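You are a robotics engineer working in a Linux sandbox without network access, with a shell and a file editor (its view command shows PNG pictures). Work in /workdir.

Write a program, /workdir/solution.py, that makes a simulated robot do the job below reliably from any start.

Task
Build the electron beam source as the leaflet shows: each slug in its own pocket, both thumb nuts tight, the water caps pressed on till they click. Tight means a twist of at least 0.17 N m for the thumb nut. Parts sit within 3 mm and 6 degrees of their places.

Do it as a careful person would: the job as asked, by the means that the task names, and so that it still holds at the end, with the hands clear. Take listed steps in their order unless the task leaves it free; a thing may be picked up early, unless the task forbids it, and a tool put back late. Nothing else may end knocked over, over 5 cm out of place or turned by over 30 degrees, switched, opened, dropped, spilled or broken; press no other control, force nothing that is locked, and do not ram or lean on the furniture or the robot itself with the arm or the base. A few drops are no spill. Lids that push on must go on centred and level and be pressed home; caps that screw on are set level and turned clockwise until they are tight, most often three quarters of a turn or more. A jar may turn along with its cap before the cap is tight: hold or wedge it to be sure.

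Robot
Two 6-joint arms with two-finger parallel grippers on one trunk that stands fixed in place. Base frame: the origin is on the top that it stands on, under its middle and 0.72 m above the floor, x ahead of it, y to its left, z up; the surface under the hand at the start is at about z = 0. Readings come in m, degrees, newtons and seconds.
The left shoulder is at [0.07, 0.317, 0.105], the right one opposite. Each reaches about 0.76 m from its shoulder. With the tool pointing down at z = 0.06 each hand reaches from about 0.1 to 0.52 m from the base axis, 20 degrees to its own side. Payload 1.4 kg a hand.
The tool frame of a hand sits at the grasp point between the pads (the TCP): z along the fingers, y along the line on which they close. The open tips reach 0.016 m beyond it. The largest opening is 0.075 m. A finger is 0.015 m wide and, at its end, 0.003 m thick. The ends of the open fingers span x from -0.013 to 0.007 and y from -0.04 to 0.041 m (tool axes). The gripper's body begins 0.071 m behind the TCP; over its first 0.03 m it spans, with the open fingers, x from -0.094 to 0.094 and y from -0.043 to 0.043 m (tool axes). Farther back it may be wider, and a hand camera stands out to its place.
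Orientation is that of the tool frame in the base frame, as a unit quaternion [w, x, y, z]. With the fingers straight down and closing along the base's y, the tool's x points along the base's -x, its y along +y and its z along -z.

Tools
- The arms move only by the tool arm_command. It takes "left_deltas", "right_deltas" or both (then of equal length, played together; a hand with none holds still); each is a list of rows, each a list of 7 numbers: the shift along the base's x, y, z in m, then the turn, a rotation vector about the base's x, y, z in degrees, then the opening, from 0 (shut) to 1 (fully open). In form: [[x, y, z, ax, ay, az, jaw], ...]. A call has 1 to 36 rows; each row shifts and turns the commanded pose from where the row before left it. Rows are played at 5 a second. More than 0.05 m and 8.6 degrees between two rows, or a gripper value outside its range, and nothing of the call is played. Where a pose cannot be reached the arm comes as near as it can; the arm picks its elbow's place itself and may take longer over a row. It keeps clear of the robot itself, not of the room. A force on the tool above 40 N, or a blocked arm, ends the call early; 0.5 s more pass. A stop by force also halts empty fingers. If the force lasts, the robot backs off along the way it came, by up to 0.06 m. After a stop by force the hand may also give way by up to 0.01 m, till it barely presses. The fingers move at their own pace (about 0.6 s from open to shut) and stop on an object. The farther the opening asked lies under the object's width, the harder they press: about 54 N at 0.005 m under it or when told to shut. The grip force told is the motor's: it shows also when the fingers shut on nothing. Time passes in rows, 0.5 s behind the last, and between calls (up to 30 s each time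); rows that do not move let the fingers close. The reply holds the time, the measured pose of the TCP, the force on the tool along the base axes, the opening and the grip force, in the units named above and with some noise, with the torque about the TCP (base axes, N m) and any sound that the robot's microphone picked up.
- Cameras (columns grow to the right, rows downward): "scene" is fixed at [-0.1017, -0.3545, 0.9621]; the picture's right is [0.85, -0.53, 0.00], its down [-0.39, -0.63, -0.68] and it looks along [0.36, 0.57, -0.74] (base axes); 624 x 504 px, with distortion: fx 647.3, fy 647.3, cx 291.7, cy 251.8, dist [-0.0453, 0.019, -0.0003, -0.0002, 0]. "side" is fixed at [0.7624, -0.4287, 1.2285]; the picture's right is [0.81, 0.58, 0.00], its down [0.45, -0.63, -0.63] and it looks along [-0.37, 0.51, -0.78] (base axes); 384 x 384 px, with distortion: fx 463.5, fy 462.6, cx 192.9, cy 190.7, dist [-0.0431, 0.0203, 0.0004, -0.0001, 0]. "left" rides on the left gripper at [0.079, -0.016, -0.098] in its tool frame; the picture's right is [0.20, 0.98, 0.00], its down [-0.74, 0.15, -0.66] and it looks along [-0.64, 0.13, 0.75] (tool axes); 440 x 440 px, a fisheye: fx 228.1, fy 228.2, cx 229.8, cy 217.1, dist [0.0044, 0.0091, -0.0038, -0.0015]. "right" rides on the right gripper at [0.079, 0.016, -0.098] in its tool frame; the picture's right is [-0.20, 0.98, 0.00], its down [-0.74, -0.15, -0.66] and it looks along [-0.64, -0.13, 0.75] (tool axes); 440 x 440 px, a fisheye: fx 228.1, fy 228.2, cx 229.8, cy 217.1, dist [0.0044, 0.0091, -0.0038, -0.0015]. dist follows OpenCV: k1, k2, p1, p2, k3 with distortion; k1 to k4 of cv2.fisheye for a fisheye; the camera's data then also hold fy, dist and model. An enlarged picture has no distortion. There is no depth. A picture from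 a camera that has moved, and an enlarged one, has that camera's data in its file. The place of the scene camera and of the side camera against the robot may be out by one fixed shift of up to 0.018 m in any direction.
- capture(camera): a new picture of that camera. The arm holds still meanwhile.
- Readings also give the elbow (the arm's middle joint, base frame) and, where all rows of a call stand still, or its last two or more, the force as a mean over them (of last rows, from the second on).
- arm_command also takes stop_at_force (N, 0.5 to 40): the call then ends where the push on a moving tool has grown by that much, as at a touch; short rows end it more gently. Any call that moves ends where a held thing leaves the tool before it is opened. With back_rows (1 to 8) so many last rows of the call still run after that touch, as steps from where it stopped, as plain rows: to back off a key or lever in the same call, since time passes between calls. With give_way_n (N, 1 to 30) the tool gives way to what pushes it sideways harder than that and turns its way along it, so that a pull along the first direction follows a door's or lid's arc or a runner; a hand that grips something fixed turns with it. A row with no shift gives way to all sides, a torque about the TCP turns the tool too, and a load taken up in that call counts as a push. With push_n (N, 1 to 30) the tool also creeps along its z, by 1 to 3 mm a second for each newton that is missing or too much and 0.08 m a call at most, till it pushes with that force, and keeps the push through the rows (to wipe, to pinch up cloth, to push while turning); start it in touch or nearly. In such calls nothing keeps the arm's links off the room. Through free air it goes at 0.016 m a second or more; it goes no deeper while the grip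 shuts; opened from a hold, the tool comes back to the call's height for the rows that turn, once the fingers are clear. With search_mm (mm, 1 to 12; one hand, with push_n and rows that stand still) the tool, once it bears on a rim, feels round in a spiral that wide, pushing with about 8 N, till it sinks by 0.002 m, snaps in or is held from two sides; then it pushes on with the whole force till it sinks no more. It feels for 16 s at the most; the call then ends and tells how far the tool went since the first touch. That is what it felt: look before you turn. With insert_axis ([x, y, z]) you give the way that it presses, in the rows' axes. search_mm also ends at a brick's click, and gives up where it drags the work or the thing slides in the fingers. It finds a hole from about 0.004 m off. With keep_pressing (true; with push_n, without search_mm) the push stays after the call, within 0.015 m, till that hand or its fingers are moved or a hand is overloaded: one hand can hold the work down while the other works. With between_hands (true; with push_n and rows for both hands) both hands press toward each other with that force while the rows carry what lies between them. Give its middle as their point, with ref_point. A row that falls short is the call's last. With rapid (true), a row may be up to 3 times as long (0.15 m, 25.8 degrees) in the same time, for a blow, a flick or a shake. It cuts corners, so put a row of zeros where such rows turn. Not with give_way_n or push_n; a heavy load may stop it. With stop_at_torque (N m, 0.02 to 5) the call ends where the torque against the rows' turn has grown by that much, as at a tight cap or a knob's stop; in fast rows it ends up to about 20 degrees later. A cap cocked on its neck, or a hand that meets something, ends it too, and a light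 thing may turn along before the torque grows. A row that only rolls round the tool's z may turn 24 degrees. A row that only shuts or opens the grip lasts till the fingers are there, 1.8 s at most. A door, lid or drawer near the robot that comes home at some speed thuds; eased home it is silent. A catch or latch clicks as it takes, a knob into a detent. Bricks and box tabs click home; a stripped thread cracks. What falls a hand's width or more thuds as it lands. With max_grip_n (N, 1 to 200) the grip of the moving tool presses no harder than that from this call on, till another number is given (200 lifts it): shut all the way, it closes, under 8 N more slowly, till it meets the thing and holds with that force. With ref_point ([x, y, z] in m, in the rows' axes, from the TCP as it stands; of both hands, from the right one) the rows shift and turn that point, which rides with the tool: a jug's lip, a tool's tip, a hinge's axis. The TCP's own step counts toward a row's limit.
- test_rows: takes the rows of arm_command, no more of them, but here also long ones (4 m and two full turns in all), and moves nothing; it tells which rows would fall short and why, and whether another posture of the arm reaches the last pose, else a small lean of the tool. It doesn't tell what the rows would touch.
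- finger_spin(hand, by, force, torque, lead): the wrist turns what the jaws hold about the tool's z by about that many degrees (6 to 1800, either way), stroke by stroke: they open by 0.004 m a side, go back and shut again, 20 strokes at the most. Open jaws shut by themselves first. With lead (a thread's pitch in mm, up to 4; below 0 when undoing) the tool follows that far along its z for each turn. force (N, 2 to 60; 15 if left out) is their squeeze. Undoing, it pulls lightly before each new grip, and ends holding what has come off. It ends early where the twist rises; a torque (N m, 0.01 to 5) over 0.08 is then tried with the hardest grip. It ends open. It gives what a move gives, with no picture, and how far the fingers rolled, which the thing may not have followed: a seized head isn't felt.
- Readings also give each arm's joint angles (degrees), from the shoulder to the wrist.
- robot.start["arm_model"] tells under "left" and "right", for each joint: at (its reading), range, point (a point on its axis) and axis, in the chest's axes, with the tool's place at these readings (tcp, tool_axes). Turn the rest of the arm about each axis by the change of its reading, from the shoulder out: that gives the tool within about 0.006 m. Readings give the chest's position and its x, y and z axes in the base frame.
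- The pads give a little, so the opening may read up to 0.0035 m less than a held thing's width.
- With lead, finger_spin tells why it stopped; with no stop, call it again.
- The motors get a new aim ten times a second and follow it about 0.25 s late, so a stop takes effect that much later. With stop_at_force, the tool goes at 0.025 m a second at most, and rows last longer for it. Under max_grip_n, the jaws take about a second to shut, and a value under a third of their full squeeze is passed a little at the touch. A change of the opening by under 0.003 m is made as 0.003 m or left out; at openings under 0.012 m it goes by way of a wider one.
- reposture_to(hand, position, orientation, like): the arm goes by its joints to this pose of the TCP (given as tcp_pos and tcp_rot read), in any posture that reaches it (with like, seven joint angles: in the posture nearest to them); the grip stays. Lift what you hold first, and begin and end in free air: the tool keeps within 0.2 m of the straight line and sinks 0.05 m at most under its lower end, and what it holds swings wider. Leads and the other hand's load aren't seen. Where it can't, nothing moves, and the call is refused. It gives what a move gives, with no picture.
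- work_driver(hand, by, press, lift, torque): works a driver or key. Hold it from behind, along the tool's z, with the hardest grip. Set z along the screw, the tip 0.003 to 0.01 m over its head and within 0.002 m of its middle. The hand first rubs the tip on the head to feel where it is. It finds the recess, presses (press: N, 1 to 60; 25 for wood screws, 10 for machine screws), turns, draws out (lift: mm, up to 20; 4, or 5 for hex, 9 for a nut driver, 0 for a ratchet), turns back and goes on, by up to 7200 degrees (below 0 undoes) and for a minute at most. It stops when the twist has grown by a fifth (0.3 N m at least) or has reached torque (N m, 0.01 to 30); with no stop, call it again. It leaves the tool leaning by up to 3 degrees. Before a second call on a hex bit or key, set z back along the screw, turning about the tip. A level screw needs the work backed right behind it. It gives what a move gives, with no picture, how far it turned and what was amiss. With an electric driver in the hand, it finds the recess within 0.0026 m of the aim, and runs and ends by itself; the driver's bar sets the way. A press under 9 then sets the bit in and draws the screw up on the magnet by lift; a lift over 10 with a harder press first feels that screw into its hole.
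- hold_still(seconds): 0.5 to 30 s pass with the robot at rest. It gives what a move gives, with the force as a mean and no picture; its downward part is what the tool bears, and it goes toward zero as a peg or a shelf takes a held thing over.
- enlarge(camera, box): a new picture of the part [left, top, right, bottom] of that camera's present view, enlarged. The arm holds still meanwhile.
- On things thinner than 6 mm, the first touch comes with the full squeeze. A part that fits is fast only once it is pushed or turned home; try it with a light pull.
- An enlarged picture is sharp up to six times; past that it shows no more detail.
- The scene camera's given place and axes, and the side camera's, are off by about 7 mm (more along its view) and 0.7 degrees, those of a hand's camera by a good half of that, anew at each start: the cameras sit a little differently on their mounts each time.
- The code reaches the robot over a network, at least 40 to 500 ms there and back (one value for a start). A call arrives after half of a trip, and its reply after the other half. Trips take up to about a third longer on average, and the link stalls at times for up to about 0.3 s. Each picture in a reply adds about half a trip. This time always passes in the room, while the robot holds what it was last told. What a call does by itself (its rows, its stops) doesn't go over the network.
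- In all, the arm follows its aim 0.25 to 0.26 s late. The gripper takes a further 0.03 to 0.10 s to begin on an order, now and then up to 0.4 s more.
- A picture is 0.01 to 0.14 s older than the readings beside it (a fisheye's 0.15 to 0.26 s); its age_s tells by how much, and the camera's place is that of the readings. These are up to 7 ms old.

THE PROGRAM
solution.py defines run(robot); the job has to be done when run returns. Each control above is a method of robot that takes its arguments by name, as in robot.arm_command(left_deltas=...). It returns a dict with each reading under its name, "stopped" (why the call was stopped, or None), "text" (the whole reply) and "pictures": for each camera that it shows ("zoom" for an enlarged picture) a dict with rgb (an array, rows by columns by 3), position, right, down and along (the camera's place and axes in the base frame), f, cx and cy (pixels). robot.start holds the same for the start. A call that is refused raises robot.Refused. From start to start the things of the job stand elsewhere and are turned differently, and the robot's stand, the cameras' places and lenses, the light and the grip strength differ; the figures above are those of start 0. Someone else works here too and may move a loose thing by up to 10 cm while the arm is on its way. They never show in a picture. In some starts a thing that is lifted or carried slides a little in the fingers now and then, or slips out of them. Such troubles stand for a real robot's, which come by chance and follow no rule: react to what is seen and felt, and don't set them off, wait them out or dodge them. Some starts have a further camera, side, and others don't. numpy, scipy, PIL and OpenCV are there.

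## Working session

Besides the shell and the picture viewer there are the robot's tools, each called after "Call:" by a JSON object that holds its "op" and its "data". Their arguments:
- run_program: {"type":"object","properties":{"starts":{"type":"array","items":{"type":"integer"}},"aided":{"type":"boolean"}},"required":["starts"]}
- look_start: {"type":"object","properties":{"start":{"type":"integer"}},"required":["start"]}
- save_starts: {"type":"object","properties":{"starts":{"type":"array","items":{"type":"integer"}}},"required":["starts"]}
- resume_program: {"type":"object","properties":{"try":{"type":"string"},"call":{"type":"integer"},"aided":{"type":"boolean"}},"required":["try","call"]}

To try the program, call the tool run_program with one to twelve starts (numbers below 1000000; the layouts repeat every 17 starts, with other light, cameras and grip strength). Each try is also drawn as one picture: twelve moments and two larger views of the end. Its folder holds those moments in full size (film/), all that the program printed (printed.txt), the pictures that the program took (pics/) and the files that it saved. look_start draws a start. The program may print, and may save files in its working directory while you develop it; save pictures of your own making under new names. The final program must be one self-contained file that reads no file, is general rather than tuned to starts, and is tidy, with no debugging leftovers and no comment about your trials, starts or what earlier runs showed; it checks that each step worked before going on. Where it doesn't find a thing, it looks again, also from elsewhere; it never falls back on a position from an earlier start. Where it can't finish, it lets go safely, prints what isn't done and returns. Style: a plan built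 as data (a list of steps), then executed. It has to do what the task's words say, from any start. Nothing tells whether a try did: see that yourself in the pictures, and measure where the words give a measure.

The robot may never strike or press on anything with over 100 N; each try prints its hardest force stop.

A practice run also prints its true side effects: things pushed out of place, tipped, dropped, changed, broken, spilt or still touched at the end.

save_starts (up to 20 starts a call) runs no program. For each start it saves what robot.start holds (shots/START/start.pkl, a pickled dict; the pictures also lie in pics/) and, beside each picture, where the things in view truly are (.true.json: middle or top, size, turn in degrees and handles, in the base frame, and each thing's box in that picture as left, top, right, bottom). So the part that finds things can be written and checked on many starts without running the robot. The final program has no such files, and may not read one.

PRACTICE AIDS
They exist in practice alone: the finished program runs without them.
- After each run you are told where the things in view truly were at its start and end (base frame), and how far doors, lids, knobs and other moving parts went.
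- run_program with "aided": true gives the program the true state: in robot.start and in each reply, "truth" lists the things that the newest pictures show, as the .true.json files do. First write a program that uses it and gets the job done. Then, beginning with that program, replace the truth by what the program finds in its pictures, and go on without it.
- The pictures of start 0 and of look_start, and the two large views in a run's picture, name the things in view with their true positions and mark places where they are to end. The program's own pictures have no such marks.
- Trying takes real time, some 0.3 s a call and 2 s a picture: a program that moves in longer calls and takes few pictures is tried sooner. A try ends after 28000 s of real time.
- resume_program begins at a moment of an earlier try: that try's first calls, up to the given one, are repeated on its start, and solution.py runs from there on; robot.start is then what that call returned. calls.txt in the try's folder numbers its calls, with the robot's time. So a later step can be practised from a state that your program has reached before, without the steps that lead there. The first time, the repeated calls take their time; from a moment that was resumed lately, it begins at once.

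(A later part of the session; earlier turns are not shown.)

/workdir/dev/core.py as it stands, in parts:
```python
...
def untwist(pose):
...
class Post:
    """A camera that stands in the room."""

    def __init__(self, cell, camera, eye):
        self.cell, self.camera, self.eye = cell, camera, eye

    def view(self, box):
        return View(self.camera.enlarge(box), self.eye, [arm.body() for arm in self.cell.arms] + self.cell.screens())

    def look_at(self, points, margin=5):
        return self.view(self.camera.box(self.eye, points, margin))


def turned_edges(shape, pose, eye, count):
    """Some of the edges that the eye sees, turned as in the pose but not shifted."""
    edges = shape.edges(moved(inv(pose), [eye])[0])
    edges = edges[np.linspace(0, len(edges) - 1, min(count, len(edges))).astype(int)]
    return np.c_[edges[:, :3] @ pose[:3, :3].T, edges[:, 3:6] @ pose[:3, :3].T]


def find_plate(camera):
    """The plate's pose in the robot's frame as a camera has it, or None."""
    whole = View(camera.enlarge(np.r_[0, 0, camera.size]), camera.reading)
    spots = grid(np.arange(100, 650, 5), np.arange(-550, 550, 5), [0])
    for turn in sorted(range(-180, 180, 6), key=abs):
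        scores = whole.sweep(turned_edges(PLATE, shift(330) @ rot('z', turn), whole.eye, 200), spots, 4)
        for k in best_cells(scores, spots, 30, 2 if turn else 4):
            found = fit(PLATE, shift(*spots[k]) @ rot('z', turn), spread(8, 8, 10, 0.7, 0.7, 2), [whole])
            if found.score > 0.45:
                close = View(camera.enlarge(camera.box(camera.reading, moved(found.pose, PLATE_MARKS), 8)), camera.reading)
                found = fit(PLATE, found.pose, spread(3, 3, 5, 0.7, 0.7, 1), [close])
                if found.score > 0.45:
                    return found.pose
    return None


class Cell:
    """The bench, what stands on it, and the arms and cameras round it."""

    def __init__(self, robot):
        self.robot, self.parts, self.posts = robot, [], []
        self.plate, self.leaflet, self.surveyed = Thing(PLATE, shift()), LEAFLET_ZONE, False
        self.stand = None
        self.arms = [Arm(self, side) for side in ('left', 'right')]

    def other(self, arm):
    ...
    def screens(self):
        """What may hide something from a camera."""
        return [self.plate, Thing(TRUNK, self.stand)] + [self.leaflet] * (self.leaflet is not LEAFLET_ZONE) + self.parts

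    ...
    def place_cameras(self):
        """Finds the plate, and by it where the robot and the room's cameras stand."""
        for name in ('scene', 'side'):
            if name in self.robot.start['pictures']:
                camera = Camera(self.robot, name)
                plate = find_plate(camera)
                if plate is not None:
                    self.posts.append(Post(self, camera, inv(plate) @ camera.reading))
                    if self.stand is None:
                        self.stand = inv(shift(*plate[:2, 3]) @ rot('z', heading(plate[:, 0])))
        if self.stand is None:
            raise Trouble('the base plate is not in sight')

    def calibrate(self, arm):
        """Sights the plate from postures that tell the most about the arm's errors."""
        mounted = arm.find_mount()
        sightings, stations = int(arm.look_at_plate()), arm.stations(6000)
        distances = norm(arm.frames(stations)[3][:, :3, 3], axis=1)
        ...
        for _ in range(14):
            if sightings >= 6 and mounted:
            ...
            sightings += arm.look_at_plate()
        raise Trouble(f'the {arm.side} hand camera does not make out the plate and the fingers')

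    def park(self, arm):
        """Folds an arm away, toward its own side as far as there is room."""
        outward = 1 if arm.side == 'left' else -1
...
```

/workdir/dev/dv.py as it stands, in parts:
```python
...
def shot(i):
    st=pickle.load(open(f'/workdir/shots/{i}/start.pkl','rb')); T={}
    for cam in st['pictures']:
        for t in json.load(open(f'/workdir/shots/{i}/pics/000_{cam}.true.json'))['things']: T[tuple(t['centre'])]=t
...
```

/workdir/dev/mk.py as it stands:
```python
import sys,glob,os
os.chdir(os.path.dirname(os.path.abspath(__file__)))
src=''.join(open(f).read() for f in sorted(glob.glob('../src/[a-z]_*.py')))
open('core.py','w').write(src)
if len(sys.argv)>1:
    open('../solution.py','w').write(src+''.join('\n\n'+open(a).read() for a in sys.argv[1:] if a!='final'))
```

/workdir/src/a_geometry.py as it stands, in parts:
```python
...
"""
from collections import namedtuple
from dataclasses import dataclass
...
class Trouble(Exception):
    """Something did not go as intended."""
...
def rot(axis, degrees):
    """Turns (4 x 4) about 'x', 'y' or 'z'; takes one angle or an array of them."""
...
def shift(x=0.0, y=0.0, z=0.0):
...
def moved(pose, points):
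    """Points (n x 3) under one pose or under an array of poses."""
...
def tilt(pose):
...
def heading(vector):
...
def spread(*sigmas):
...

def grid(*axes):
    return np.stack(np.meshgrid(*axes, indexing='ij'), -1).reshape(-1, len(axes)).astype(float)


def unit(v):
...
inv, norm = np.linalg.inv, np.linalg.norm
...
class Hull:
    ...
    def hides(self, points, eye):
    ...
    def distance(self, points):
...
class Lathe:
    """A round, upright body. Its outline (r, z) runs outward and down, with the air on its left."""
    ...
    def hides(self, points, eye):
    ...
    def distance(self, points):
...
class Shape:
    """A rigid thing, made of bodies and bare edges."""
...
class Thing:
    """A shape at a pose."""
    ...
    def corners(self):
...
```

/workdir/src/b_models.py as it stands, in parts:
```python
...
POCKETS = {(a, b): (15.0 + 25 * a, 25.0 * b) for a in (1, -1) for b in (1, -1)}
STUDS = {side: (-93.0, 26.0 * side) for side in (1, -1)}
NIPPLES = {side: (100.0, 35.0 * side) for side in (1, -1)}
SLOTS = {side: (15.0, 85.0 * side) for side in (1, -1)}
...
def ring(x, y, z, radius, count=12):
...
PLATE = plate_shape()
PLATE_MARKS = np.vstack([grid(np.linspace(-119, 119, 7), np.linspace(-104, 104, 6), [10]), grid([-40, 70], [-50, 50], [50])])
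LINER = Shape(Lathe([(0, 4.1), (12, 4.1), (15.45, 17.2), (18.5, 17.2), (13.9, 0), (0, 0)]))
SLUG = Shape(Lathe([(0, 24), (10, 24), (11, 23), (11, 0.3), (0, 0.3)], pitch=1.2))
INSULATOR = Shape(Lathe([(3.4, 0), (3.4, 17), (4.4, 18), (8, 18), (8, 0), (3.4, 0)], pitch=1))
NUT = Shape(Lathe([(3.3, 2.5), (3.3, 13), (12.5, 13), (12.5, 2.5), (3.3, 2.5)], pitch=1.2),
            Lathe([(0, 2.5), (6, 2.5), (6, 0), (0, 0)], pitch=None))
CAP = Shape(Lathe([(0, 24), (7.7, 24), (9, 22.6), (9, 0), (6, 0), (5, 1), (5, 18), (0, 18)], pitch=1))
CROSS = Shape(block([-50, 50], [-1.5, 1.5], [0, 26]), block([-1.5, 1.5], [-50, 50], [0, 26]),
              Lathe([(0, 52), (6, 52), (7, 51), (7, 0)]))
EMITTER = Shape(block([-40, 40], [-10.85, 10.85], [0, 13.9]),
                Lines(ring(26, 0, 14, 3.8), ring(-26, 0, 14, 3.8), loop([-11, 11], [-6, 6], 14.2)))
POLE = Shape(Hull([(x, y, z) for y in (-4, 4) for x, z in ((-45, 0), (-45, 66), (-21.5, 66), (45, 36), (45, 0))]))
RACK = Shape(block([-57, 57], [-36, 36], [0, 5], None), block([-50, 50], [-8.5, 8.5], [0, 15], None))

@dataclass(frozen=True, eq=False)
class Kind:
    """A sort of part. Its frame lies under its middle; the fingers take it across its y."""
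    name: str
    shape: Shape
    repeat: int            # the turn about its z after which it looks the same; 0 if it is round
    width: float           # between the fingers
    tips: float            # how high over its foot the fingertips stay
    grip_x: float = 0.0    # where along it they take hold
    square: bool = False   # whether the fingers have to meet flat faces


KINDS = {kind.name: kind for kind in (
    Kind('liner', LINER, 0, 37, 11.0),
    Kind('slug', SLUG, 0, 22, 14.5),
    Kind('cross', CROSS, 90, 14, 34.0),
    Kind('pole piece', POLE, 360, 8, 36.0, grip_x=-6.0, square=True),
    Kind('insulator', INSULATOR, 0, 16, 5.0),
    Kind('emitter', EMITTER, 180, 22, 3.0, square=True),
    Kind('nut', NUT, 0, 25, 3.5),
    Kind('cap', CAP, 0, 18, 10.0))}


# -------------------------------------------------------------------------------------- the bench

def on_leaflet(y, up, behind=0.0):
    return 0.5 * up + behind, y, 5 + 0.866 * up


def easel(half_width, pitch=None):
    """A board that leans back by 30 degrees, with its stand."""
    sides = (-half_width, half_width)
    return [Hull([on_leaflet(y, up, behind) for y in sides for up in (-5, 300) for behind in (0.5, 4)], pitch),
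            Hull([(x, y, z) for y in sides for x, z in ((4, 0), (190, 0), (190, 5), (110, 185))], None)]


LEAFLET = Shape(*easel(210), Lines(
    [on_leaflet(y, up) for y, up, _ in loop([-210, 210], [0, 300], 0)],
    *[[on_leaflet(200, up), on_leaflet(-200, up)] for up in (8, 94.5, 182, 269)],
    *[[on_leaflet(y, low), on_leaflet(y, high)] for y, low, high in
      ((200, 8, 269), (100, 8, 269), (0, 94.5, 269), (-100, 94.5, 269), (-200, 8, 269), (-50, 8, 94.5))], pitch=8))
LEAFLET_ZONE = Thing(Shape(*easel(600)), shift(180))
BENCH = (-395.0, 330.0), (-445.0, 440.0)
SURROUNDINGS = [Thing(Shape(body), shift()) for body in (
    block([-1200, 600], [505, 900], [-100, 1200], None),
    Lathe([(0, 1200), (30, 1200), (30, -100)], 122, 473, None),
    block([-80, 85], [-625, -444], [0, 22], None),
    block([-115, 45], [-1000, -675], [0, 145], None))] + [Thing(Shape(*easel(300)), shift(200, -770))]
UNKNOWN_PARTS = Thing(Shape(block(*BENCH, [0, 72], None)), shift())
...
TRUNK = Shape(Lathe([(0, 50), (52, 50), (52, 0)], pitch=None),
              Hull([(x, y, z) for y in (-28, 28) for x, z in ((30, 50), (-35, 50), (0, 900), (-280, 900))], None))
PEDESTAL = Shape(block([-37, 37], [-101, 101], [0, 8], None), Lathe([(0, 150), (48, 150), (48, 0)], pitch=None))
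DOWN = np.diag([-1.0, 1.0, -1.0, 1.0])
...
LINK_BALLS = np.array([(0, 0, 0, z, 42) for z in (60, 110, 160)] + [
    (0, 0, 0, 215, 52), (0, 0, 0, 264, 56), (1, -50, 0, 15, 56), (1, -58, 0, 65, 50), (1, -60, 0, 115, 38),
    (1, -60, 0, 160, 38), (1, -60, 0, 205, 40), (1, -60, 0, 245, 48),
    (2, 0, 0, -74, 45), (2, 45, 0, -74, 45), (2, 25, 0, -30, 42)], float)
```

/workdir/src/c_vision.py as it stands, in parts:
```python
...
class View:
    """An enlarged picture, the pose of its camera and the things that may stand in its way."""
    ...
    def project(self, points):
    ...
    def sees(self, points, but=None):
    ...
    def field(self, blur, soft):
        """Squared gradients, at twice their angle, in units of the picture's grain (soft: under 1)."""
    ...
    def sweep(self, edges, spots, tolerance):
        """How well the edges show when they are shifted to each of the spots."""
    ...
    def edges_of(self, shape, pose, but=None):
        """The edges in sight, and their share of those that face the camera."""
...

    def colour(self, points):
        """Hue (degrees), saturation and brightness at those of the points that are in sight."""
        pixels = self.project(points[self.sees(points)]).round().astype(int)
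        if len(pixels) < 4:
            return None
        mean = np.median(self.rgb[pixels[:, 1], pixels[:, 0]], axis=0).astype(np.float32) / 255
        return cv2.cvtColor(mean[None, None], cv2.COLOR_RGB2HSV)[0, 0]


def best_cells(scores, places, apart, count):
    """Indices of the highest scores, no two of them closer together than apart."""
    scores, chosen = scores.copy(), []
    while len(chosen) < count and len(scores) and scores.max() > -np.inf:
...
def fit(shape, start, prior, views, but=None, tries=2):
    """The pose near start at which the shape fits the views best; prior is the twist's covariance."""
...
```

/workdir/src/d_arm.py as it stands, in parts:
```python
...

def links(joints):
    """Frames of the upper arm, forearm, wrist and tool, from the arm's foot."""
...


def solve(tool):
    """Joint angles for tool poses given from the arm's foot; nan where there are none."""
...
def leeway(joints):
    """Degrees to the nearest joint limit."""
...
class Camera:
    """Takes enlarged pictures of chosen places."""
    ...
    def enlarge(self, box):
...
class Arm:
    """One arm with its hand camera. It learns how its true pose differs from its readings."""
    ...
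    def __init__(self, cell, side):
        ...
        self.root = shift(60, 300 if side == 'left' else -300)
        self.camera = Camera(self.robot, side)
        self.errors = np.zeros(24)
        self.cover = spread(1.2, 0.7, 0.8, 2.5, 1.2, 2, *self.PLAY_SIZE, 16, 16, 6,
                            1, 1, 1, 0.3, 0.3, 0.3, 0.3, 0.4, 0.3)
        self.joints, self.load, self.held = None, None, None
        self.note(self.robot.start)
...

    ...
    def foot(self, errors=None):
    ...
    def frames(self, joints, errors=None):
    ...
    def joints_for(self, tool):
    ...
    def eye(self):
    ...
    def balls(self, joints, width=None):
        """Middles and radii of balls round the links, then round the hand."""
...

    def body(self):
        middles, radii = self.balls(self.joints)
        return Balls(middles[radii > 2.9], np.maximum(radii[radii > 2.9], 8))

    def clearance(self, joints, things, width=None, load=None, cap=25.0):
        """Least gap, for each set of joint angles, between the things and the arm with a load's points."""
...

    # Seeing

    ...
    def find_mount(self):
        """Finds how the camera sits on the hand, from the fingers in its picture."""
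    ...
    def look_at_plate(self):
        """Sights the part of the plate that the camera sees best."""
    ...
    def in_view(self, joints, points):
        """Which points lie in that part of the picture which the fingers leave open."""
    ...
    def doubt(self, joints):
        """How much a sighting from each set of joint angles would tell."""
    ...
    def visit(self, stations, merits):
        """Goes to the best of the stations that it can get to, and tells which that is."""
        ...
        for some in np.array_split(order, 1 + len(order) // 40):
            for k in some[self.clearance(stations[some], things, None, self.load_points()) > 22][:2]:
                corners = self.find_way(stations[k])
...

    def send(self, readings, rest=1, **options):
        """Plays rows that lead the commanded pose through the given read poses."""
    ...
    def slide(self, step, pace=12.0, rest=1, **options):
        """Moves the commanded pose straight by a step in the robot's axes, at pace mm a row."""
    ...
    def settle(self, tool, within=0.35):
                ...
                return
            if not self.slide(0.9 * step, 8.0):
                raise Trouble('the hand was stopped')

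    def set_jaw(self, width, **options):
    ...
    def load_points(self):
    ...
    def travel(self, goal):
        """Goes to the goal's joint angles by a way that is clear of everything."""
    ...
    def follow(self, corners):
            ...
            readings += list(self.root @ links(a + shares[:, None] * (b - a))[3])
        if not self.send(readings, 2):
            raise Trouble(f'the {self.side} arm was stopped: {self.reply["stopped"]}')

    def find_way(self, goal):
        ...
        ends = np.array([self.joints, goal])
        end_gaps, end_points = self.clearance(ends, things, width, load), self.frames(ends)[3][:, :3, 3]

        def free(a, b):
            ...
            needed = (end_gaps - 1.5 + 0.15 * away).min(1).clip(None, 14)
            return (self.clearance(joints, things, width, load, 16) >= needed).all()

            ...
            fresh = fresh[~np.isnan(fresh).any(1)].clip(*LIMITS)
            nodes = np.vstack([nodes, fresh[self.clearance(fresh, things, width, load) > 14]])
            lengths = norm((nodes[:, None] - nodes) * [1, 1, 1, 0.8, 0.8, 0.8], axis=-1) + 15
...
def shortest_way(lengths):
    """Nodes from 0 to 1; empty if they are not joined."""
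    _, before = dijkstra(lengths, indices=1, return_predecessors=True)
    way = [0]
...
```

View /workdir/pics/a.png

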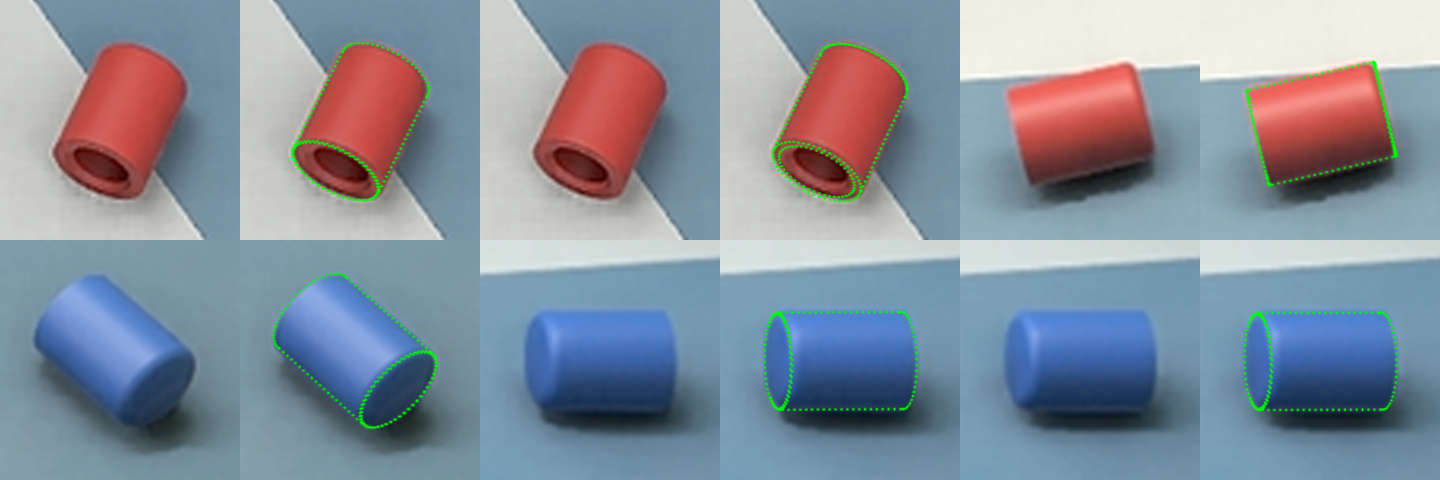

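```bash
cd /workdir; python - <<'E'
p='src/a_geometry.py'; s=open(p).read()
s=s.replace('''def grid(*axes):''','''def spread_at(pose, level, height, lean, turn):
    """The covariance of a pose's twist, from spreads along and about the world's axes."""
    axes = np.kron(np.eye(2), pose[:3, :3])
    return axes.T @ spread(level, level, height, lean, lean, turn) @ axes


def grid(*axes):''')
s=s.replace("from collections import namedtuple","from collections import Counter, namedtuple")
open(p,'w').write(s)

p='src/b_models.py'; s=open(p).read()
s=s.replace("CAP = Shape(Lathe([(0, 24), (7.7, 24), (9, 22.6), (9, 0), (6, 0), (5, 1), (5, 18), (0, 18)], pitch=1))",
"CAP = Shape(Lathe([(0, 22), (7.2, 22), (8.5, 20.7), (8.5, 0), (5.2, 0), (5.2, 18), (0, 18)], pitch=1))")
a=s.index("@dataclass(frozen=True, eq=False)\nclass Kind"); b=s.index("# -------------------------------------------------------------------------------------- the bench")
s=s[:a]+'''@dataclass(frozen=True, eq=False)
class Kind:
    """A sort of part. Its frame lies under its middle; the fingers take it across its y."""
    name: str
    shape: Shape
    width: float           # between the fingers
    tips: float            # how high over its foot the fingertips stay
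    colours: tuple = ()    # bare metal has none of its own
    repeat: int = 0        # the turn about its z after which it looks the same; 0 if it is round
    spins: tuple = (0,)    # the turns about its z at which the fingers may take it
    grip_x: float = 0.0    # where along it they take hold
    rolls: bool = False    # whether it can lie on its side


KINDS = {kind.name: kind for kind in (
    Kind('liner', LINER, 37, 11.0, ('black',)),
    Kind('slug', SLUG, 22, 14.5, ('green', 'yellow', 'orange', 'white'), rolls=True),
    Kind('cross', CROSS, 14, 34.0, repeat=90, spins=(0, 15, 30, 45, 60, 75)),
    Kind('pole piece', POLE, 8, 36.0, repeat=360, spins=(0, 180), grip_x=-6.0),
    Kind('insulator', INSULATOR, 16, 5.0, ('white',), rolls=True),
    Kind('emitter', EMITTER, 22, 3.0, repeat=180),
    Kind('nut', NUT, 25, 3.5, ('yellow',)),
    Kind('cap', CAP, 17, 8.0, ('red', 'blue'), rolls=True))}
HUES = {'red': 0, 'orange': 20, 'yellow': 50, 'green': 130, 'blue': 225}


def colour_among(colours, hue, saturation, brightness):
    """The name of the colour, if it is one of those given."""
    if 'black' in colours:
        return 'black' if brightness < 0.35 else None
    if saturation < 0.35:
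        return 'white' if 'white' in colours else None
    misses = [(abs((hue - HUES[name] + 180) % 360 - 180), name) for name in colours if name in HUES]
    return min(misses)[1] if misses and min(misses)[0] < 35 else None


def lying(kind):
    return shift(z=kind.shape.high[0]) @ rot('y', 90) @ shift(z=-kind.shape.middle[2])


class Part(Thing):
    """One of the kit's parts, where it was last seen."""

    def __init__(self, kind, pose, colour):
        super().__init__(kind.shape, pose)
        self.kind, self.seated, self.ends_known = kind, False, tilt(pose) < 45
        self.name = f'{colour} {kind.name}' if len(kind.colours) > 1 else kind.name
        points = np.vstack([piece.fixed[:, :3] for piece in kind.shape.pieces])
        self.points = points[::1 + len(points) // 70]


'''+s[b:]
open(p,'w').write(s)

p='src/c_vision.py'; s=open(p).read()
s=s.replace('''    def colour(self, points):
        """Hue (degrees), saturation and brightness at those of the points that are in sight."""
        pixels = self.project(points[self.sees(points)]).round().astype(int)
        if len(pixels) < 4:
            return None
        mean = np.median(self.rgb[pixels[:, 1], pixels[:, 0]], axis=0).astype(np.float32) / 255
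        return cv2.cvtColor(mean[None, None], cv2.COLOR_RGB2HSV)[0, 0]
''','''    def colour(self, points):
        """Hue (degrees), saturation and brightness at the points."""
        pixels = self.project(points).round().clip(0, self.size - 1).astype(int)
        middling = np.median(self.rgb[pixels[:, 1], pixels[:, 0]], axis=0).astype(np.float32) / 255
        return cv2.cvtColor(middling[None, None], cv2.COLOR_RGB2HSV)[0, 0]

    def busy(self, points):
        """Whether there are edges within about 10 mm of the points."""
        scale, pixels = self.f / np.median(norm(points - self.eye, axis=1)), self.project(points).astype(int)
        edges = cv2.blur(norm(self.field(1.2 * scale, True), axis=2), (int(20 * scale),) * 2)
        return edges[pixels[:, 1], pixels[:, 0]] > 0.12
''')
s+='''def turned_edges(shape, pose, eye, count):
    """Some of the edges that the eye sees, from the point on the bench under the pose."""
    edges = shape.edges(moved(inv(pose), [eye])[0])
    edges = edges[np.linspace(0, len(edges) - 1, min(count, len(edges))).astype(int)]
    return np.c_[moved(pose, edges[:, :3]) - pose[:3, 3] * [1, 1, 0], edges[:, 3:6] @ pose[:3, :3].T]


def best_poses(view, shape, rest, turns, spots, tolerance, count, points=50):
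    """Scores and poses at which the shape, resting so and turned by any of the turns, may show."""
    poses = rot('z', turns) @ rest
    middle = shift(*spots[:, :2].mean(0))
    scores = np.array([view.sweep(turned_edges(shape, middle @ pose, view.eye, points), spots, tolerance) for pose in poses])
    poses[:, :2, 3] = 0
    return [(scores[:, k].max(), shift(*spots[k]) @ poses[scores[:, k].argmax()])
            for k in best_cells(scores.max(0), spots, 15, count)]


'''
open(p,'w').write(s)

p='src/d_arm.py'; s=open(p).read()
s=s.replace('''    def body(self):
        middles, radii = self.balls(self.joints)''','''    def body(self, joints=None):
        middles, radii = self.balls(self.joints if joints is None else joints)''')
a=s.index("    def clearance("); b=s.index("    # Seeing")
s=s[:a]+'''    def clearance(self, joints, things, width=None, load=None, floor=0.0, swell=1.0, cap=25.0):
        """Least gap, for each set of joint angles, between the things and the arm with a load's points."""
        middles, radii = self.balls(joints, width)
        upper, count = middles[:, :4], len(LINK_BALLS)
        hand, large = middles[:, count:][:, radii[count:] > 10], radii[count:][radii[count:] > 10]
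        own = (norm(hand[:, :, None] - upper[:, None], axis=-1) - swell * large[:, None] - radii[:4]).min((1, 2))
        radii = np.minimum(swell * radii, radii + 25 * (swell - 1))
        if load is not None:
            middles = np.concatenate([middles, moved(self.frames(joints)[3], load)], 1)
            radii = np.r_[radii, np.ones(len(load))]
        pedestal = Thing(PEDESTAL, self.foot())
        gaps = np.minimum(middles[..., 2] - radii - floor, cap).ravel()
        points, sizes = middles.reshape(-1, 3), np.tile(radii, len(middles))
        for thing in [pedestal] + things:
            near = np.tile(np.arange(len(radii)) >= (3 if thing is pedestal else 0), len(middles))
            if isinstance(thing, Thing):
                near &= points[:, 2] - sizes < thing.corners[:, 2].max() + cap
            gaps[near] = np.minimum(gaps[near], thing.gaps(points[near], sizes[near], cap))
        return np.minimum(gaps.reshape(len(middles), -1).min(1), own)

'''+s[b:]
s=s.replace("self.clearance(stations[some], things, None, self.load_points()) > 22","self.clearance(stations[some], things, None, self.load_points(), FLOOR) > 22")
s=s.replace("self.clearance(ends, things, width, load), self","self.clearance(ends, things, width, load, FLOOR), self")
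s=s.replace("self.clearance(joints, things, width, load, 16)","self.clearance(joints, things, width, load, FLOOR, cap=16)")
s=s.replace("self.clearance(fresh, things, width, load) > 14","self.clearance(fresh, things, width, load, FLOOR) > 14")
s=s.replace("_, before = dijkstra(lengths, indices=1","_, before = dijkstra(lengths.T, indices=1")
s=s.replace('''def links(joints):''','''FLOOR = 38.0    # the arms travel as if the bench were this much higher, in case a part has been moved
LIFT = 55.0


def links(joints):''',1)
s=s.replace('''        self.camera = Camera(self.robot, side)
''','''        self.camera = Camera(self.robot, side)
        self.tiles = [np.r_[self.camera.centre + corner, self.camera.centre + corner + 180] for corner in ([-160, -157], [-20, -157])]
''')
s=s.replace("self.joints, self.load, self.held = None, None, None","self.joints, self.load, self.held, self.parking = None, None, None, None")
s=s.replace('''        if not self.send(readings, 2):
            raise Trouble(f'the {self.side} arm was stopped: {self.reply["stopped"]}')
''','''        self.insist(self.send(readings, 2))
''')
s=s.replace('''            if not self.slide(0.9 * step, 8.0):
                raise Trouble('the hand was stopped')
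''','''            self.insist(self.slide(0.9 * step, 8.0))

    def insist(self, arrived):
        if not arrived:
            raise Trouble(f'the {self.side} arm was stopped: {self.reply["stopped"]}')
''')
open(p,'w').write(s)
E
cat > src/e_cell.py <<'E'
# ------------------------------------------------------------------------------------------- cell

class Post:
    """A camera that stands in the room."""

    def __init__(self, cell, camera, eye):
        self.cell, self.camera, self.eye = cell, camera, eye
        self.tiles = [np.r_[corner, corner + 1] * np.tile(camera.size / 3, 2) for corner in grid(*[np.linspace(0, 2, 9)] * 2)]

    def screens(self):
        return [arm.body() for arm in self.cell.arms] + self.cell.screens()

    def view(self, box):
        return View(self.camera.enlarge(box), self.eye, self.screens())

    def look_at(self, points, margin=5):
        return self.view(self.camera.box(self.eye, points, margin))

    def coverage(self, points):
        """Which of the points each tile would show."""
        pixels, tiles = self.camera.pixels(self.eye, points), np.array(self.tiles)[:, None]
        clear = ~np.any([screen.hides(points, self.eye) for screen in self.screens()], axis=0)
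        clear &= 3 * self.camera.f / norm(points - self.eye, axis=1) > 1.0
        return clear & ((pixels > tiles[..., :2] + 12) & (pixels < tiles[..., 2:] - 12)).all(-1)


def find_plate(camera):
    """The plate's pose in the robot's frame as a camera has it, or None."""
    whole = View(camera.enlarge(np.r_[0, 0, camera.size]), camera.reading)
    spots = grid(np.arange(100, 650, 5), np.arange(-550, 550, 5), [0])
    for turns in ([0], [-12, -6, 6, 12]):
        for _, start in best_poses(whole, PLATE, shift(), turns, spots, 4, 5, 200):
            found = fit(PLATE, start, spread(8, 8, 10, 0.7, 0.7, 2), [whole])
            if found.score > 0.45:
                close = View(camera.enlarge(camera.box(camera.reading, moved(found.pose, PLATE_MARKS), 8)), camera.reading)
                found = fit(PLATE, found.pose, spread(3, 3, 5, 0.7, 0.7, 1), [close])
                if found.score > 0.45:
                    return found.pose
    return None


def rests(kind):
    """The poses in which a part may rest on the bench, each with the turn after which it repeats."""
    if kind.shape is POLE:
        return [(shift(z=2.5), 360)]
    return [(shift(), kind.repeat)] + [(lying(kind), 180)] * (kind.shape is CAP)


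def sightings(view, kinds, cells):
    """Parts of these kinds that seem to rest in the cells, the likeliest first."""
    found = []
    for kind in kinds:
        size = norm(kind.shape.high[:2])
        pitch = 5.0 if size > 35 else 10 / 3
        spots = (cells[:, None] * [1, 1, 0] + grid(*[np.arange(pitch / 2 - 5, 5, pitch)] * 2, [0])).reshape(-1, 3)
        for rest, repeat in rests(kind):
            turns = np.arange(0, repeat or 1, 7.5 if size > 35 else 20)
            for score, start in best_poses(view, kind.shape, rest, turns, spots, pitch / 2.5, 4):
                if score > 0.3:
                    found.append(examine(view, kind, start, 3, 2 if kind.shape is POLE else 1.2))
    return sorted((pair for pair in found if pair[0] > 0.55), key=lambda pair: -pair[0])


def examine(view, kind, start, level, height, but=None):
    """How well a part of this kind fits near a pose, and that part."""
    found = fit(kind.shape, start, spread_at(start, level, height, 0.5, 6), [view], but)
    if found.share < 0.4:
        return 0.0, None
    middle, edges = Thing(kind.shape, found.pose).middle, view.edges_of(kind.shape, found.pose, but)[0]
    colour = colour_among(kind.colours, *view.colour(middle + 0.7 * (moved(found.pose, edges[:, :3]) - middle)))
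    if kind.colours and not colour:
        return 0.0, None
    return found.score - 0.1 * (1 - found.share), Part(kind, found.pose, colour)


class Cell:
    """The bench, what stands on it, and the arms and cameras round it."""

    def __init__(self, robot, kit):
        self.robot, self.kit, self.parts, self.posts, self.racks = robot, Counter(kit), [], [], []
        self.plate, self.leaflet, self.surveyed, self.stand = Thing(PLATE, shift()), LEAFLET_ZONE, False, None
        self.arms = [Arm(self, side) for side in ('left', 'right')]

    def other(self, arm):
        return self.arms[arm is self.arms[0]]

    def screens(self):
        """What may hide something from a camera."""
        fixed = [self.plate, Thing(TRUNK, self.stand)] + [Thing(PEDESTAL, arm.foot()) for arm in self.arms]
        return fixed + [self.leaflet] * (self.leaflet is not LEAFLET_ZONE) + self.parts

    def obstacles(self, arm, but=None, parked=False):
        other = self.other(arm)
        fixed = [self.plate, self.leaflet, Thing(TRUNK, self.stand), Thing(PEDESTAL, other.foot())] + self.racks
        loose = [part for part in self.parts if part not in (arm.load, but)] + [UNKNOWN_PARTS] * (not self.surveyed)
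        return fixed + SURROUNDINGS + loose + [other.body(other.parking if parked else None)]

    # Getting to know the place

    def place_cameras(self):
        """Finds the plate, and by it where the robot and the room's cameras stand."""
        for name in ('scene', 'side'):
            if name in self.robot.start['pictures']:
                camera = Camera(self.robot, name)
                plate = find_plate(camera)
                if plate is not None:
                    self.posts.append(Post(self, camera, inv(plate) @ camera.reading))
                    if self.stand is None:
                        self.stand = inv(shift(*plate[:2, 3]) @ rot('z', heading(plate[:, 0])))
        if self.stand is None:
            raise Trouble('the base plate is not in sight')

    def calibrate(self, arm):
        """Sights the plate from postures that tell the most about the arm's errors."""
        mounted = arm.find_mount()
        count, stations = int(arm.look_at_plate()), arm.stations(6000)
        distances = norm(arm.frames(stations)[3][:, :3, 3], axis=1)
        stations = stations[(arm.in_view(stations, PLATE_MARKS).mean(1) > 0.6) & (distances < distances.min() + 300)]
        for _ in range(14):
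            if count >= 6 and mounted:
                return
            k = arm.visit(stations, arm.doubt(stations) - 0.01 * norm(stations - arm.joints, axis=1))
            stations = stations[norm(stations - stations[k], axis=1) > 15]
            mounted = mounted or arm.find_mount()
            count += arm.look_at_plate()
        raise Trouble(f'the {arm.side} hand camera does not make out the plate and the fingers')

    def find_leaflet(self, arm):
        """Until it is found, the arms keep off all places where it might stand."""
        marks = moved(shift(220), [on_leaflet(y, up) for y, up in grid(np.arange(-250, 251, 50), [0, 100, 200])])
        spots, stations = grid(np.arange(150, 420, 4), np.arange(-380, 380, 5), [0]), arm.stations()
        for _ in range(2):
            if self.leaflet is LEAFLET_ZONE:
                k = arm.visit(stations, arm.in_view(stations, marks).mean(1) - 0.001 * norm(stations - arm.joints, axis=1))
                view = arm.look_at(marks[arm.in_view(stations[k], marks)], 20)
                start = best_poses(view, LEAFLET, shift(), np.arange(-24, 25, 3), spots, 3, 1, 150)[0][1]
                found = fit(LEAFLET, start, spread(6, 6, 2, 0.5, 0.5, 2), [view])
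                if found.score > 0.6 and found.share > 0.5:
                    self.leaflet = Thing(LEAFLET, shift(*found.pose[:2, 3]) @ rot('z', heading(found.pose[:, 0])))
                stations = stations[norm(stations - stations[k], axis=1) > 40]

    def park(self, arm):
        """Folds an arm away, toward its own side as far as there is room."""
        if arm.parking is None:
            swing, out = grid(np.arange(-20, 61, 10), [160, 200, 240]).T
            stations = solve(rot('z', swing if arm.side == 'left' else -swing) @ shift(out, 0, 150) @ rot('y', -5) @ DOWN)
            arm.parking = stations[arm.visit(stations, swing - out / 4)]
        elif np.abs(arm.parking - arm.joints).max() > 3:
            arm.travel(arm.parking)

    def call(self, arm):
        """Makes room for an arm."""
        self.park(self.other(arm))
        return arm

    # Finding the parts

    def missing(self):
        return self.kit - Counter(part.name for part in self.parts)

    def detect(self, viewer, box, cells):
        """Adds the missing parts that show in a picture; tells which of the cells it showed."""
        view = viewer.view(box)
        shown = view.sees(cells) & (view.f / norm(cells - view.eye, axis=1) > 0.9)
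        if shown.any():
            busy = cells[shown][view.busy(cells[shown])]
            kinds = [kind for kind in KINDS.values() if any(name.endswith(kind.name) for name in self.missing())]
            for _, part in sightings(view, kinds, busy) if len(busy) else []:
                if part.name in self.missing() and self.has_room(part):
                    score, part = examine(viewer.look_at(part.corners), part.kind, part.pose, 2, 1.5)
                    if score > 0.64 and part.name in self.missing():
                        self.add(part)
        pixels = view.project(cells)
        return shown & ((pixels > 25) & (pixels < view.size - 25)).all(1)

    def has_room(self, part):
        core = part.middle + 0.6 * (moved(part.pose, part.points) - part.middle)
        return all(thing.gaps(core, np.zeros(len(core)), 5).min() > 0 for thing in self.screens())

    def add(self, part):
        self.parts.append(part)
        if part.shape is POLE and not self.surveyed:
            self.racks.append(Thing(RACK, shift(*part.pose[:2, 3]) @ rot('z', heading(part.pose[:, 0]))))

    def search(self, names, near=None, first=None):
        """Looks over the bench till none of the named parts is missing, beginning near a point."""
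        cells = grid(np.arange(*BENCH[0], 10), np.arange(*BENCH[1], 10), [8])
        cells = cells[(PLATE.distance(cells) > 3) & (self.leaflet.gaps(cells, np.zeros(len(cells)), 9) > 3)]
        odds = np.ones(len(cells)) if near is None else 1 + 100 * (norm(cells[:, :2] - near[:2], axis=1) < 125)
        for box in first.tiles if first else []:
            if set(names) & set(self.missing()):
                odds = np.where(self.detect(first, box, cells), 0.05 * odds, odds)
        for turn in range(40):
            if not set(names) & set(self.missing()):
                return True
            options = [(shown @ odds, post, box, shown) for post in self.posts for shown, box in zip(post.coverage(cells), post.tiles)]
            merit, post, box, shown = max(options, key=lambda option: option[0], default=(0, None, None, None))
            if merit > 0.04 * odds.sum():
                odds = np.where(self.detect(post, box, cells) | shown, 0.05 * odds, odds)
            else:
                arm, meant = self.go_and_see(cells, odds)
                shown = np.any([self.detect(arm, box, cells) for box in arm.tiles], axis=0)
                odds = odds * np.where(shown, 0.05, np.where(meant, 0.4, 1))
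        return not set(names) & set(self.missing())

    def go_and_see(self, cells, odds):
        """Takes a hand camera to where it sees the most of what is still open."""
        def seen(arm, joints, points):
            eyes = (arm.frames(joints)[3] @ arm.mount)[..., None, :3, 3]
            return arm.in_view(joints, points) & (norm(points - eyes, axis=-1) < 450)

        options = []
        for arm in self.arms:
            stations = arm.stations(900)
            stations = stations[arm.clearance(stations, self.obstacles(arm, parked=True), floor=FLOOR) > 22]
            merits = seen(arm, stations, cells[::7]) @ odds[::7] * (1 - 0.001 * norm(stations - arm.joints, axis=1))
            options.append((merits.max(), arm, stations, merits))
        _, arm, stations, merits = max(options, key=lambda option: option[0])
        return arm, seen(arm, stations[self.call(arm).visit(stations, merits)], cells)

    def go_close(self, part, merit=lambda eyes: 0.0):
        """Takes a hand camera to where it has a clear, close view of a part."""
        options = []
        for arm in self.arms:
            stations = arm.stations(6000)
            stations = stations[arm.in_view(stations, [part.middle])[:, 0] & (norm(stations - arm.joints, axis=1) > 25)]
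            eyes = (arm.frames(stations)[3] @ arm.mount)[:, :3, 3]
            merits = merit(eyes) - norm(eyes - part.middle, axis=1) - 0.1 * norm(stations - arm.joints, axis=1)
            best = np.argsort(-merits)[:60]
            best = best[arm.clearance(stations[best], self.obstacles(arm, parked=True), floor=FLOOR) > 22] if len(best) else best
            for k in best:
                merits[k] -= 300 * any(screen.hides(part.middle[None], eyes[k])[0] for screen in self.screens() if screen is not part)
            options += [(merits[best].max(), arm, stations[best], merits[best])] if len(best) else []
        if not options:
            raise Trouble(f'no hand can get a view of the {part.name}')
        _, arm, stations, merits = max(options, key=lambda option: option[0])
        self.call(arm).visit(stations, merits)
        return arm

    def confirm(self, arm, part):
        """Looks whether a part is still there and notes where exactly; if not, it is looked for."""
        score, seen = examine(arm.look_at(part.corners, 14), part.kind, part.pose, 4, 1.2, part)
        if score > 0.55 and seen.name == part.name:
            part.pose = seen.pose
            return
        self.parts.remove(part)
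        self.search([part.name], part.middle, arm)
        raise Trouble(f'the {part.name} was not where it had been')

    def tell_ends(self, part):
        """Finds which end of a lying cap is open, by looking into one of them."""
        arm = self.go_close(part, lambda eyes: -1000 * (np.abs(unit(eyes - part.middle) @ part.pose[:3, 2]) < 0.5))
        self.confirm(arm, part)
        view, height = arm.look_at(part.corners), part.shape.high[2]
        flipped = part.pose @ shift(z=height) @ rot('y', 180)
        facing, averted = (part.pose, flipped) if (view.eye - part.middle) @ part.pose[:3, 2] < 0 else (flipped, part.pose)
        hole, rim = (view.colour(moved(facing, ring(0, 0, 0, radius)))[2] for radius in (2.5, 6.8))
        part.pose, part.ends_known = facing if hole < 0.75 * rim else averted, True


E
cat > src/f_route.py <<'E'
# ----------------------------------------------------------------------------------------- routes

Leg = namedtuple('Leg', 'cost part arm hold start end final')
LEAN = 14.0    # a part that was lying may be stood up leaning by this much


@lru_cache(maxsize=None)
def holds(kind):
    """Poses of the tool in the frame of a part that it holds."""
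    poses = []
    for spin, pitch in grid(kind.spins, [0, 10, -10, 20, -20, 30, -30]):
        height = kind.tips + 5 * np.cos(np.radians(pitch)) + 6 * abs(np.sin(np.radians(pitch)))
        poses.append(shift(kind.grip_x, 0, height) @ rot('z', spin) @ rot('y', pitch) @ DOWN @ shift(z=-11))
    for pitch in (52, 65, 78, 90, 102, 115, -52, -65, -78, -90, -102, -115) if kind.rolls else ():
        poses.append(shift(z=kind.shape.middle[2] + 1) @ rot('y', pitch) @ DOWN @ shift(z=-12.8))
    return np.array(poses)


def twins(kind, pose):
    """The poses in which a part looks the same as in this one."""
    return pose @ rot('z', np.arange(0, 360, kind.repeat or 15))


def opening(kind, taking):
    return kind.width + (18 if taking else 8)


def rate(cell, arm, part, poses, lift, taking):
    """For each hold: the cost of taking or leaving a part at the best of the poses, and that pose."""
    tools = poses[:, None] @ holds(part.kind)
    low, high = arm.joints_for(tools), arm.joints_for(shift(z=lift) @ tools)
    room, slant = np.minimum(leeway(low), leeway(high)), np.degrees(np.arccos(-tools[..., 2, 2].clip(-1, 1)))
    lean = np.degrees(np.arccos(poses[:, 2, 2].clip(-1, 1)))[:, None]
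    costs = np.where((room > 2.5) & (slant < 41) & (np.abs(tools[..., 2, 1]) < 0.14),
                     0.15 * slant + (10 - room).clip(0) + np.abs(low[..., 4:]).sum(-1) / 60 + 0.5 * (lean - lean.min())
                     + 50 * np.abs(tools[..., 2, 1]), np.inf)
    things, width = cell.obstacles(arm, part, parked=True), opening(part.kind, taking)
    for joints, swell, least, penalty in ((low, 1.15, 0.3, np.inf), (high, 1.0, 8.0, np.inf), (low, 1.5, -0.4, 6.0)):
        open_ = np.isfinite(costs)
        if open_.any():
            costs[open_] += np.where(arm.clearance(joints[open_], things, width, swell=swell, cap=10) > least, 0, penalty)
    return costs.min(0), poses[costs.argmin(0)]


def berths(cell, part):
    """Poses in which a part can be left on free bench, within easy reach of either arm or of both."""
    spots = grid(np.arange(BENCH[0][0] + 40, BENCH[0][1], 15), np.arange(BENCH[1][0] + 30, BENCH[1][1] - 30, 15), [6])
    radii, things = np.full(len(spots), norm(part.shape.high[:2])), cell.obstacles(cell.arms[0], part)[:-1]
    room = np.min([thing.gaps(spots, radii, 60) for thing in things + [Thing(PEDESTAL, cell.arms[0].foot())]], axis=0)
    local = [moved(inv(arm.foot()), spots) for arm in cell.arms]
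    strain = [np.abs(norm(points[:, :2], axis=1) - 300) + (60 - points[:, 0]).clip(0) for points in local]
    chosen = {k for effort in (*strain, np.maximum(*strain))
              for k in best_cells(np.where(room > 15, room - 0.4 * effort, -np.inf), spots, 90, 3)}
    ways = [rot('z', turn) for turn in range(0, part.kind.repeat or 1, 30)]
    if tilt(part.pose) > 45:
        ways += [rot('z', turn) @ lying(part.kind) for turn in range(0, 360, 45)]
    return [shift(*spots[k, :2]) @ way for k in sorted(chosen) for way in ways]


def landings(part, berth):
    """The poses in which the part may be let go so that it comes to rest at the berth."""
    poses = twins(part.kind, berth)
    if tilt(part.pose) < 45 or tilt(berth) > 45:
        return poses
    raised = shift(z=part.shape.high[0] * np.sin(np.radians(LEAN)))
    return np.vstack([poses] + [poses @ raised @ rot('y', lean) for lean in (LEAN, -LEAN)])


def first_leg(cell, part, step, relay):
    """The first leg of the best route to the step's seat: straight there, or by way of berths."""
    stops = berths(cell, part) if relay else []
    takes = [twins(part.kind, pose) if pose is not None else None for pose in [part.pose, None] + stops]
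    gives = [None, twins(part.kind, step.seat)] + [landings(part, berth) for berth in stops]
    count, table = len(holds(part.kind)), []
    for arm in cell.arms:
        for lists, taking in ((takes, True), (gives, False)):
            table.append([(np.full(count, np.inf), None) if poses is None else
                          rate(cell, arm, part, poses, step.lift if k == 1 else LIFT, taking) for k, poses in enumerate(lists)])
    costs = np.array([[cost for cost, _ in row] for row in table])
    costs[1::2, 1] += np.where(holds(part.kind)[:, 2, 2] < -np.cos(np.radians(step.slant)), 0, np.inf)
    legs = (costs[0::2, :, None] + costs[1::2, None] + 15).transpose(1, 2, 0, 3)
    way = shortest_way(legs.min((2, 3)))
    if not way:
        return None
    a, h = np.unravel_index(legs[0, way[1]].argmin(), legs.shape[2:])
    return Leg(sum(legs[i, j].min() for i, j in zip(way, way[1:])), part, cell.arms[a], holds(part.kind)[h],
               table[2 * a][0][1][h], table[2 * a + 1][way[1]][1][h], way[1] == 1)


def choose_leg(cell, parts, step):
    for relay in (False, True):
        legs = [leg for leg in (first_leg(cell, part, step, relay) for part in parts) if leg]
        if legs and (relay or min(leg.cost for leg in legs) < 45):
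            return min(legs, key=lambda leg: leg.cost)
    raise Trouble(f'no way is found to bring the {step.part} to its place')


E
cat > src/h_plan.py <<'E'
# ------------------------------------------------------------------------------------------- plan

@dataclass(frozen=True, eq=False)
class Step:
    part: str
    seat: np.ndarray        # the part's pose when the step is done
    depth: float            # how far it goes down from where it can first touch
    finish: str = 'seat'    # 'seat', 'tighten' or 'press'
    slant: float = 35.0     # how far the hand may lean meanwhile

    @property
    def lift(self):
        return max(self.depth + 15, LIFT - self.seat[2, 3])


SLUG_POCKETS = {'green': (1, 1), 'yellow': (1, -1), 'white': (-1, -1), 'orange': (-1, 1)}
PLAN = [
    *[Step('liner', shift(*POCKETS[pocket], 40.5), 9.2) for pocket in SLUG_POCKETS.values()],
    *[Step(f'{colour} slug', shift(*POCKETS[pocket], 44.6), 13.1) for colour, pocket in SLUG_POCKETS.items()],
    Step('cross', shift(15, 0, 40), 17.7),
    *[Step('pole piece', shift(*slot, 10), 14.5) for slot in SLOTS.values()],
    *[Step('insulator', shift(*stud, 10), 44) for stud in STUDS.values()],
    Step('emitter', shift(-93, 0, 28) @ rot('z', 90), 26),
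    *[Step('nut', shift(*stud, 42), 12, 'tighten', slant=1) for stud in STUDS.values()],
    Step('blue cap', shift(*NIPPLES[1], 37.8), 17.2, 'press'),
    Step('red cap', shift(*NIPPLES[-1], 37.8), 17.2, 'press')]


E
cd dev; python mk.py; cat > t4.py <<'E'
from dv import *
NAMES={'crucible liner':('liner',None),'copper slug':('slug','orange'),'alumina slug':('slug','white'),'nitride slug':('slug','yellow'),'chromia slug':('slug','green'),'divider cross':('cross',None),'pole piece':('pole piece',None),'ceramic insulator':('insulator',None),'emitter block':('emitter',None),'thumb nut':('nut',None)}
def fake_cell(i):
    st,T,O=shot(i)
    class R: start=st
    c=Cell(R,[s.part for s in PLAN]); c.stand=shift(*-O); c.leaflet=Thing(LEAFLET,shift(205))
    for t in T:
        k,col=NAMES[t['name']]; p=np.array(t['centre'])*1000-O
        yaw=t['yaw']+90*(k=='pole piece')
        c.add(Part(KINDS[k],shift(p[0],p[1],5*(k=='pole piece'))@rot('z',yaw),col))
    c.surveyed=True
    for a in c.arms:
        swing, out = grid(np.arange(-20, 61, 10), [160, 200, 240]).T
        s = solve(rot('z', swing if a.side == 'left' else -swing) @ shift(out, 0, 150) @ rot('y', -5) @ DOWN)
        a.parking=s[np.argmax(np.where(a.clearance(s,c.obstacles(a)[:-1])>22,swing-out/4,-1e9))]; a.joints=a.parking
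    return c
if __name__=='__main__':
  for i in map(int,sys.argv[1:]):
    c=fake_cell(i); t=time.time(); out=[]; rng=np.random.default_rng(i)
    for step in PLAN:
        if 'cap' in step.part: c.parts.append(Part(KINDS['cap'],shift(rng.uniform(-150,-50),rng.uniform(150,300)*np.sign(step.seat[1,3]))@rot('z',rng.uniform(0,360))@lying(KINDS['cap']),step.part.split()[0]))
        s=''
        for k in range(5):
            parts=[p for p in c.parts if p.name==step.part and not p.seated]
            if not parts: s='none'; break
            try: leg=choose_leg(c,parts,step)
            except Trouble: s+='FAIL'+str([(p.middle[:2]-c.stand[:2,3]).round() for p in parts]); break
            s+=f'{leg.arm.side[0]}{np.degrees(np.arccos(-leg.hold[2,2])):.0f}'+(f'({leg.cost:.0f})' if k==0 else '')
            leg.part.pose=leg.end if leg.final or tilt(leg.end)>45 else shift(*leg.end[:2,3])@rot('z',heading(leg.end[:,0]))
            if leg.final: leg.part.seated=True; break
            s+='>'
        out.append(step.part.split()[-1][:3]+':'+s)
    print(i,round(time.time()-t),' '.join(out),flush=True)
E
python t4.py 0 11 1 5
```

```text
0 36 lin:l0(16) lin:l0(16) lin:l20(21) lin:l20(21) slu:l10(18) slu:l20(21) slu:l10(18) slu:l10(18) cro:l0(17) pie:l10(19) pie:l20(40)>l0 ins:l0(17) ins:r0(32)>l0 emi:FAIL[array([485., 235.])] nut:l0(15) nut:l30(39)>l0 cap:l90(67)>r52>l0 cap:r52(53)>l0
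11 23 lin:r0(16) lin:l10(19) lin:l10(18) lin:l10(19) slu:l10(18) slu:l20(29) slu:r10(19) slu:l10(18) cro:l10(20) pie:r0(17) pie:r0(33)>r0 ins:r0(16) ins:r0(16) emi:FAIL[array([  53., -150.])] nut:r0(15) nut:r0(23) cap:l102(73)>r52>r0 cap:FAIL[array([  98., -247.])]
1 24 lin:l0(17) lin:l10(18) lin:r0(17) lin:l10(18) slu:l10(18) slu:l10(18) slu:r10(18) slu:l10(18) cro:l10(19) pie:r30(26) pie:r10(40)>r10 ins:r0(16) ins:r20(21) emi:r10(21) nut:r0(16) nut:r0(15) cap:l90(70)>r52>l10 cap:l52(57)>l20
5 16 lin:l10(18) lin:l20(21) lin:l10(19) lin:l0(17) slu:l10(18) slu:l20(21) slu:l20(21) slu:r10(18) cro:l20(21) pie:r20(22) pie:r10(37)>r0 ins:r0(16) ins:r0(17) emi:r0(17) nut:r0(15) nut:r0(16) cap:l52(57)>l20 cap:l52(54)>r10
```

```bash
cd /workdir; python - <<'E'
p='src/f_route.py'; s=open(p).read()
s=s.replace('''def opening(kind, taking):
    return kind.width + (18 if taking else 8)


''','')
s=s.replace('''    things, width = cell.obstacles(arm, part, parked=True), opening(part.kind, taking)
    for joints, swell, least, penalty in ((low, 1.15, 0.3, np.inf), (high, 1.0, 8.0, np.inf), (low, 1.5, -0.4, 6.0)):
        open_ = np.isfinite(costs)
        if open_.any():
            costs[open_] += np.where(arm.clearance(joints[open_], things, width, swell=swell, cap=10) > least, 0, penalty)
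''','''    things = cell.obstacles(arm, part, parked=True)
    for joints, wider, swell, least, penalty in (
            (low, 6, 1.1, 0.3, np.inf), (high, 6, 1.0, 4.0, np.inf), (low, 18 if taking else 8, 1.5, -0.4, 8.0)):
        left = np.isfinite(costs)
        if left.any():
            gaps = arm.clearance(joints[left], things, part.kind.width + wider, swell=swell, cap=6)
            costs[left] += np.where(gaps > least, 0, penalty)
''')
open(p,'w').write(s)
E
cd dev; python mk.py; cat > t5.py <<'E'
from t4 import *
c=fake_cell(11); part=[p for p in c.parts if p.name=='emitter'][0]; print(untwist(part.pose))
for arm in c.arms:
    tools=twins(part.kind,part.pose)[:,None]@holds(part.kind)
    low,high=arm.joints_for(tools),arm.joints_for(shift(z=55)@tools)
    for l,h in zip(low.reshape(-1,6),high.reshape(-1,6)):
        if min(leeway(l),leeway(h))>-20: print(arm.side,l.round(),leeway(l).round(),leeway(h).round(),[int(arm.clearance(l[None],[t],28)[0]) for t in c.obstacles(arm,part,True)[:4]],arm.clearance(l[None],[],28),arm.clearance(h[None],c.obstacles(arm,part,True),28))
E
python t5.py
```

```text
[-192.  -75.    0.   -0.   -0. -104.]
left [-92.  57.  45.  78.  -0. -12.] 8.0 -1.0 [2, 2, -26, -5] [2.] [nan]Traceback (most recent call last):
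  File "/workdir/dev/t5.py", line 7, in <module>
    if min(leeway(l),leeway(h))>-20: print(arm.side,l.round(),leeway(l).round(),leeway(h).round(),[int(arm.clearance(l[None],[t],28)[0]) for t in c.obstacles(arm,part,True)[:4]],arm.clearance(l[None],[],28),arm.clearance(h[None],c.obstacles(arm,part,True),28))
                                                                                                   ~~~^^^^^^^^^^^^^^^^^^^^^^^^^^^^^^^^^^
ValueError: cannot convert float NaN to integer
```

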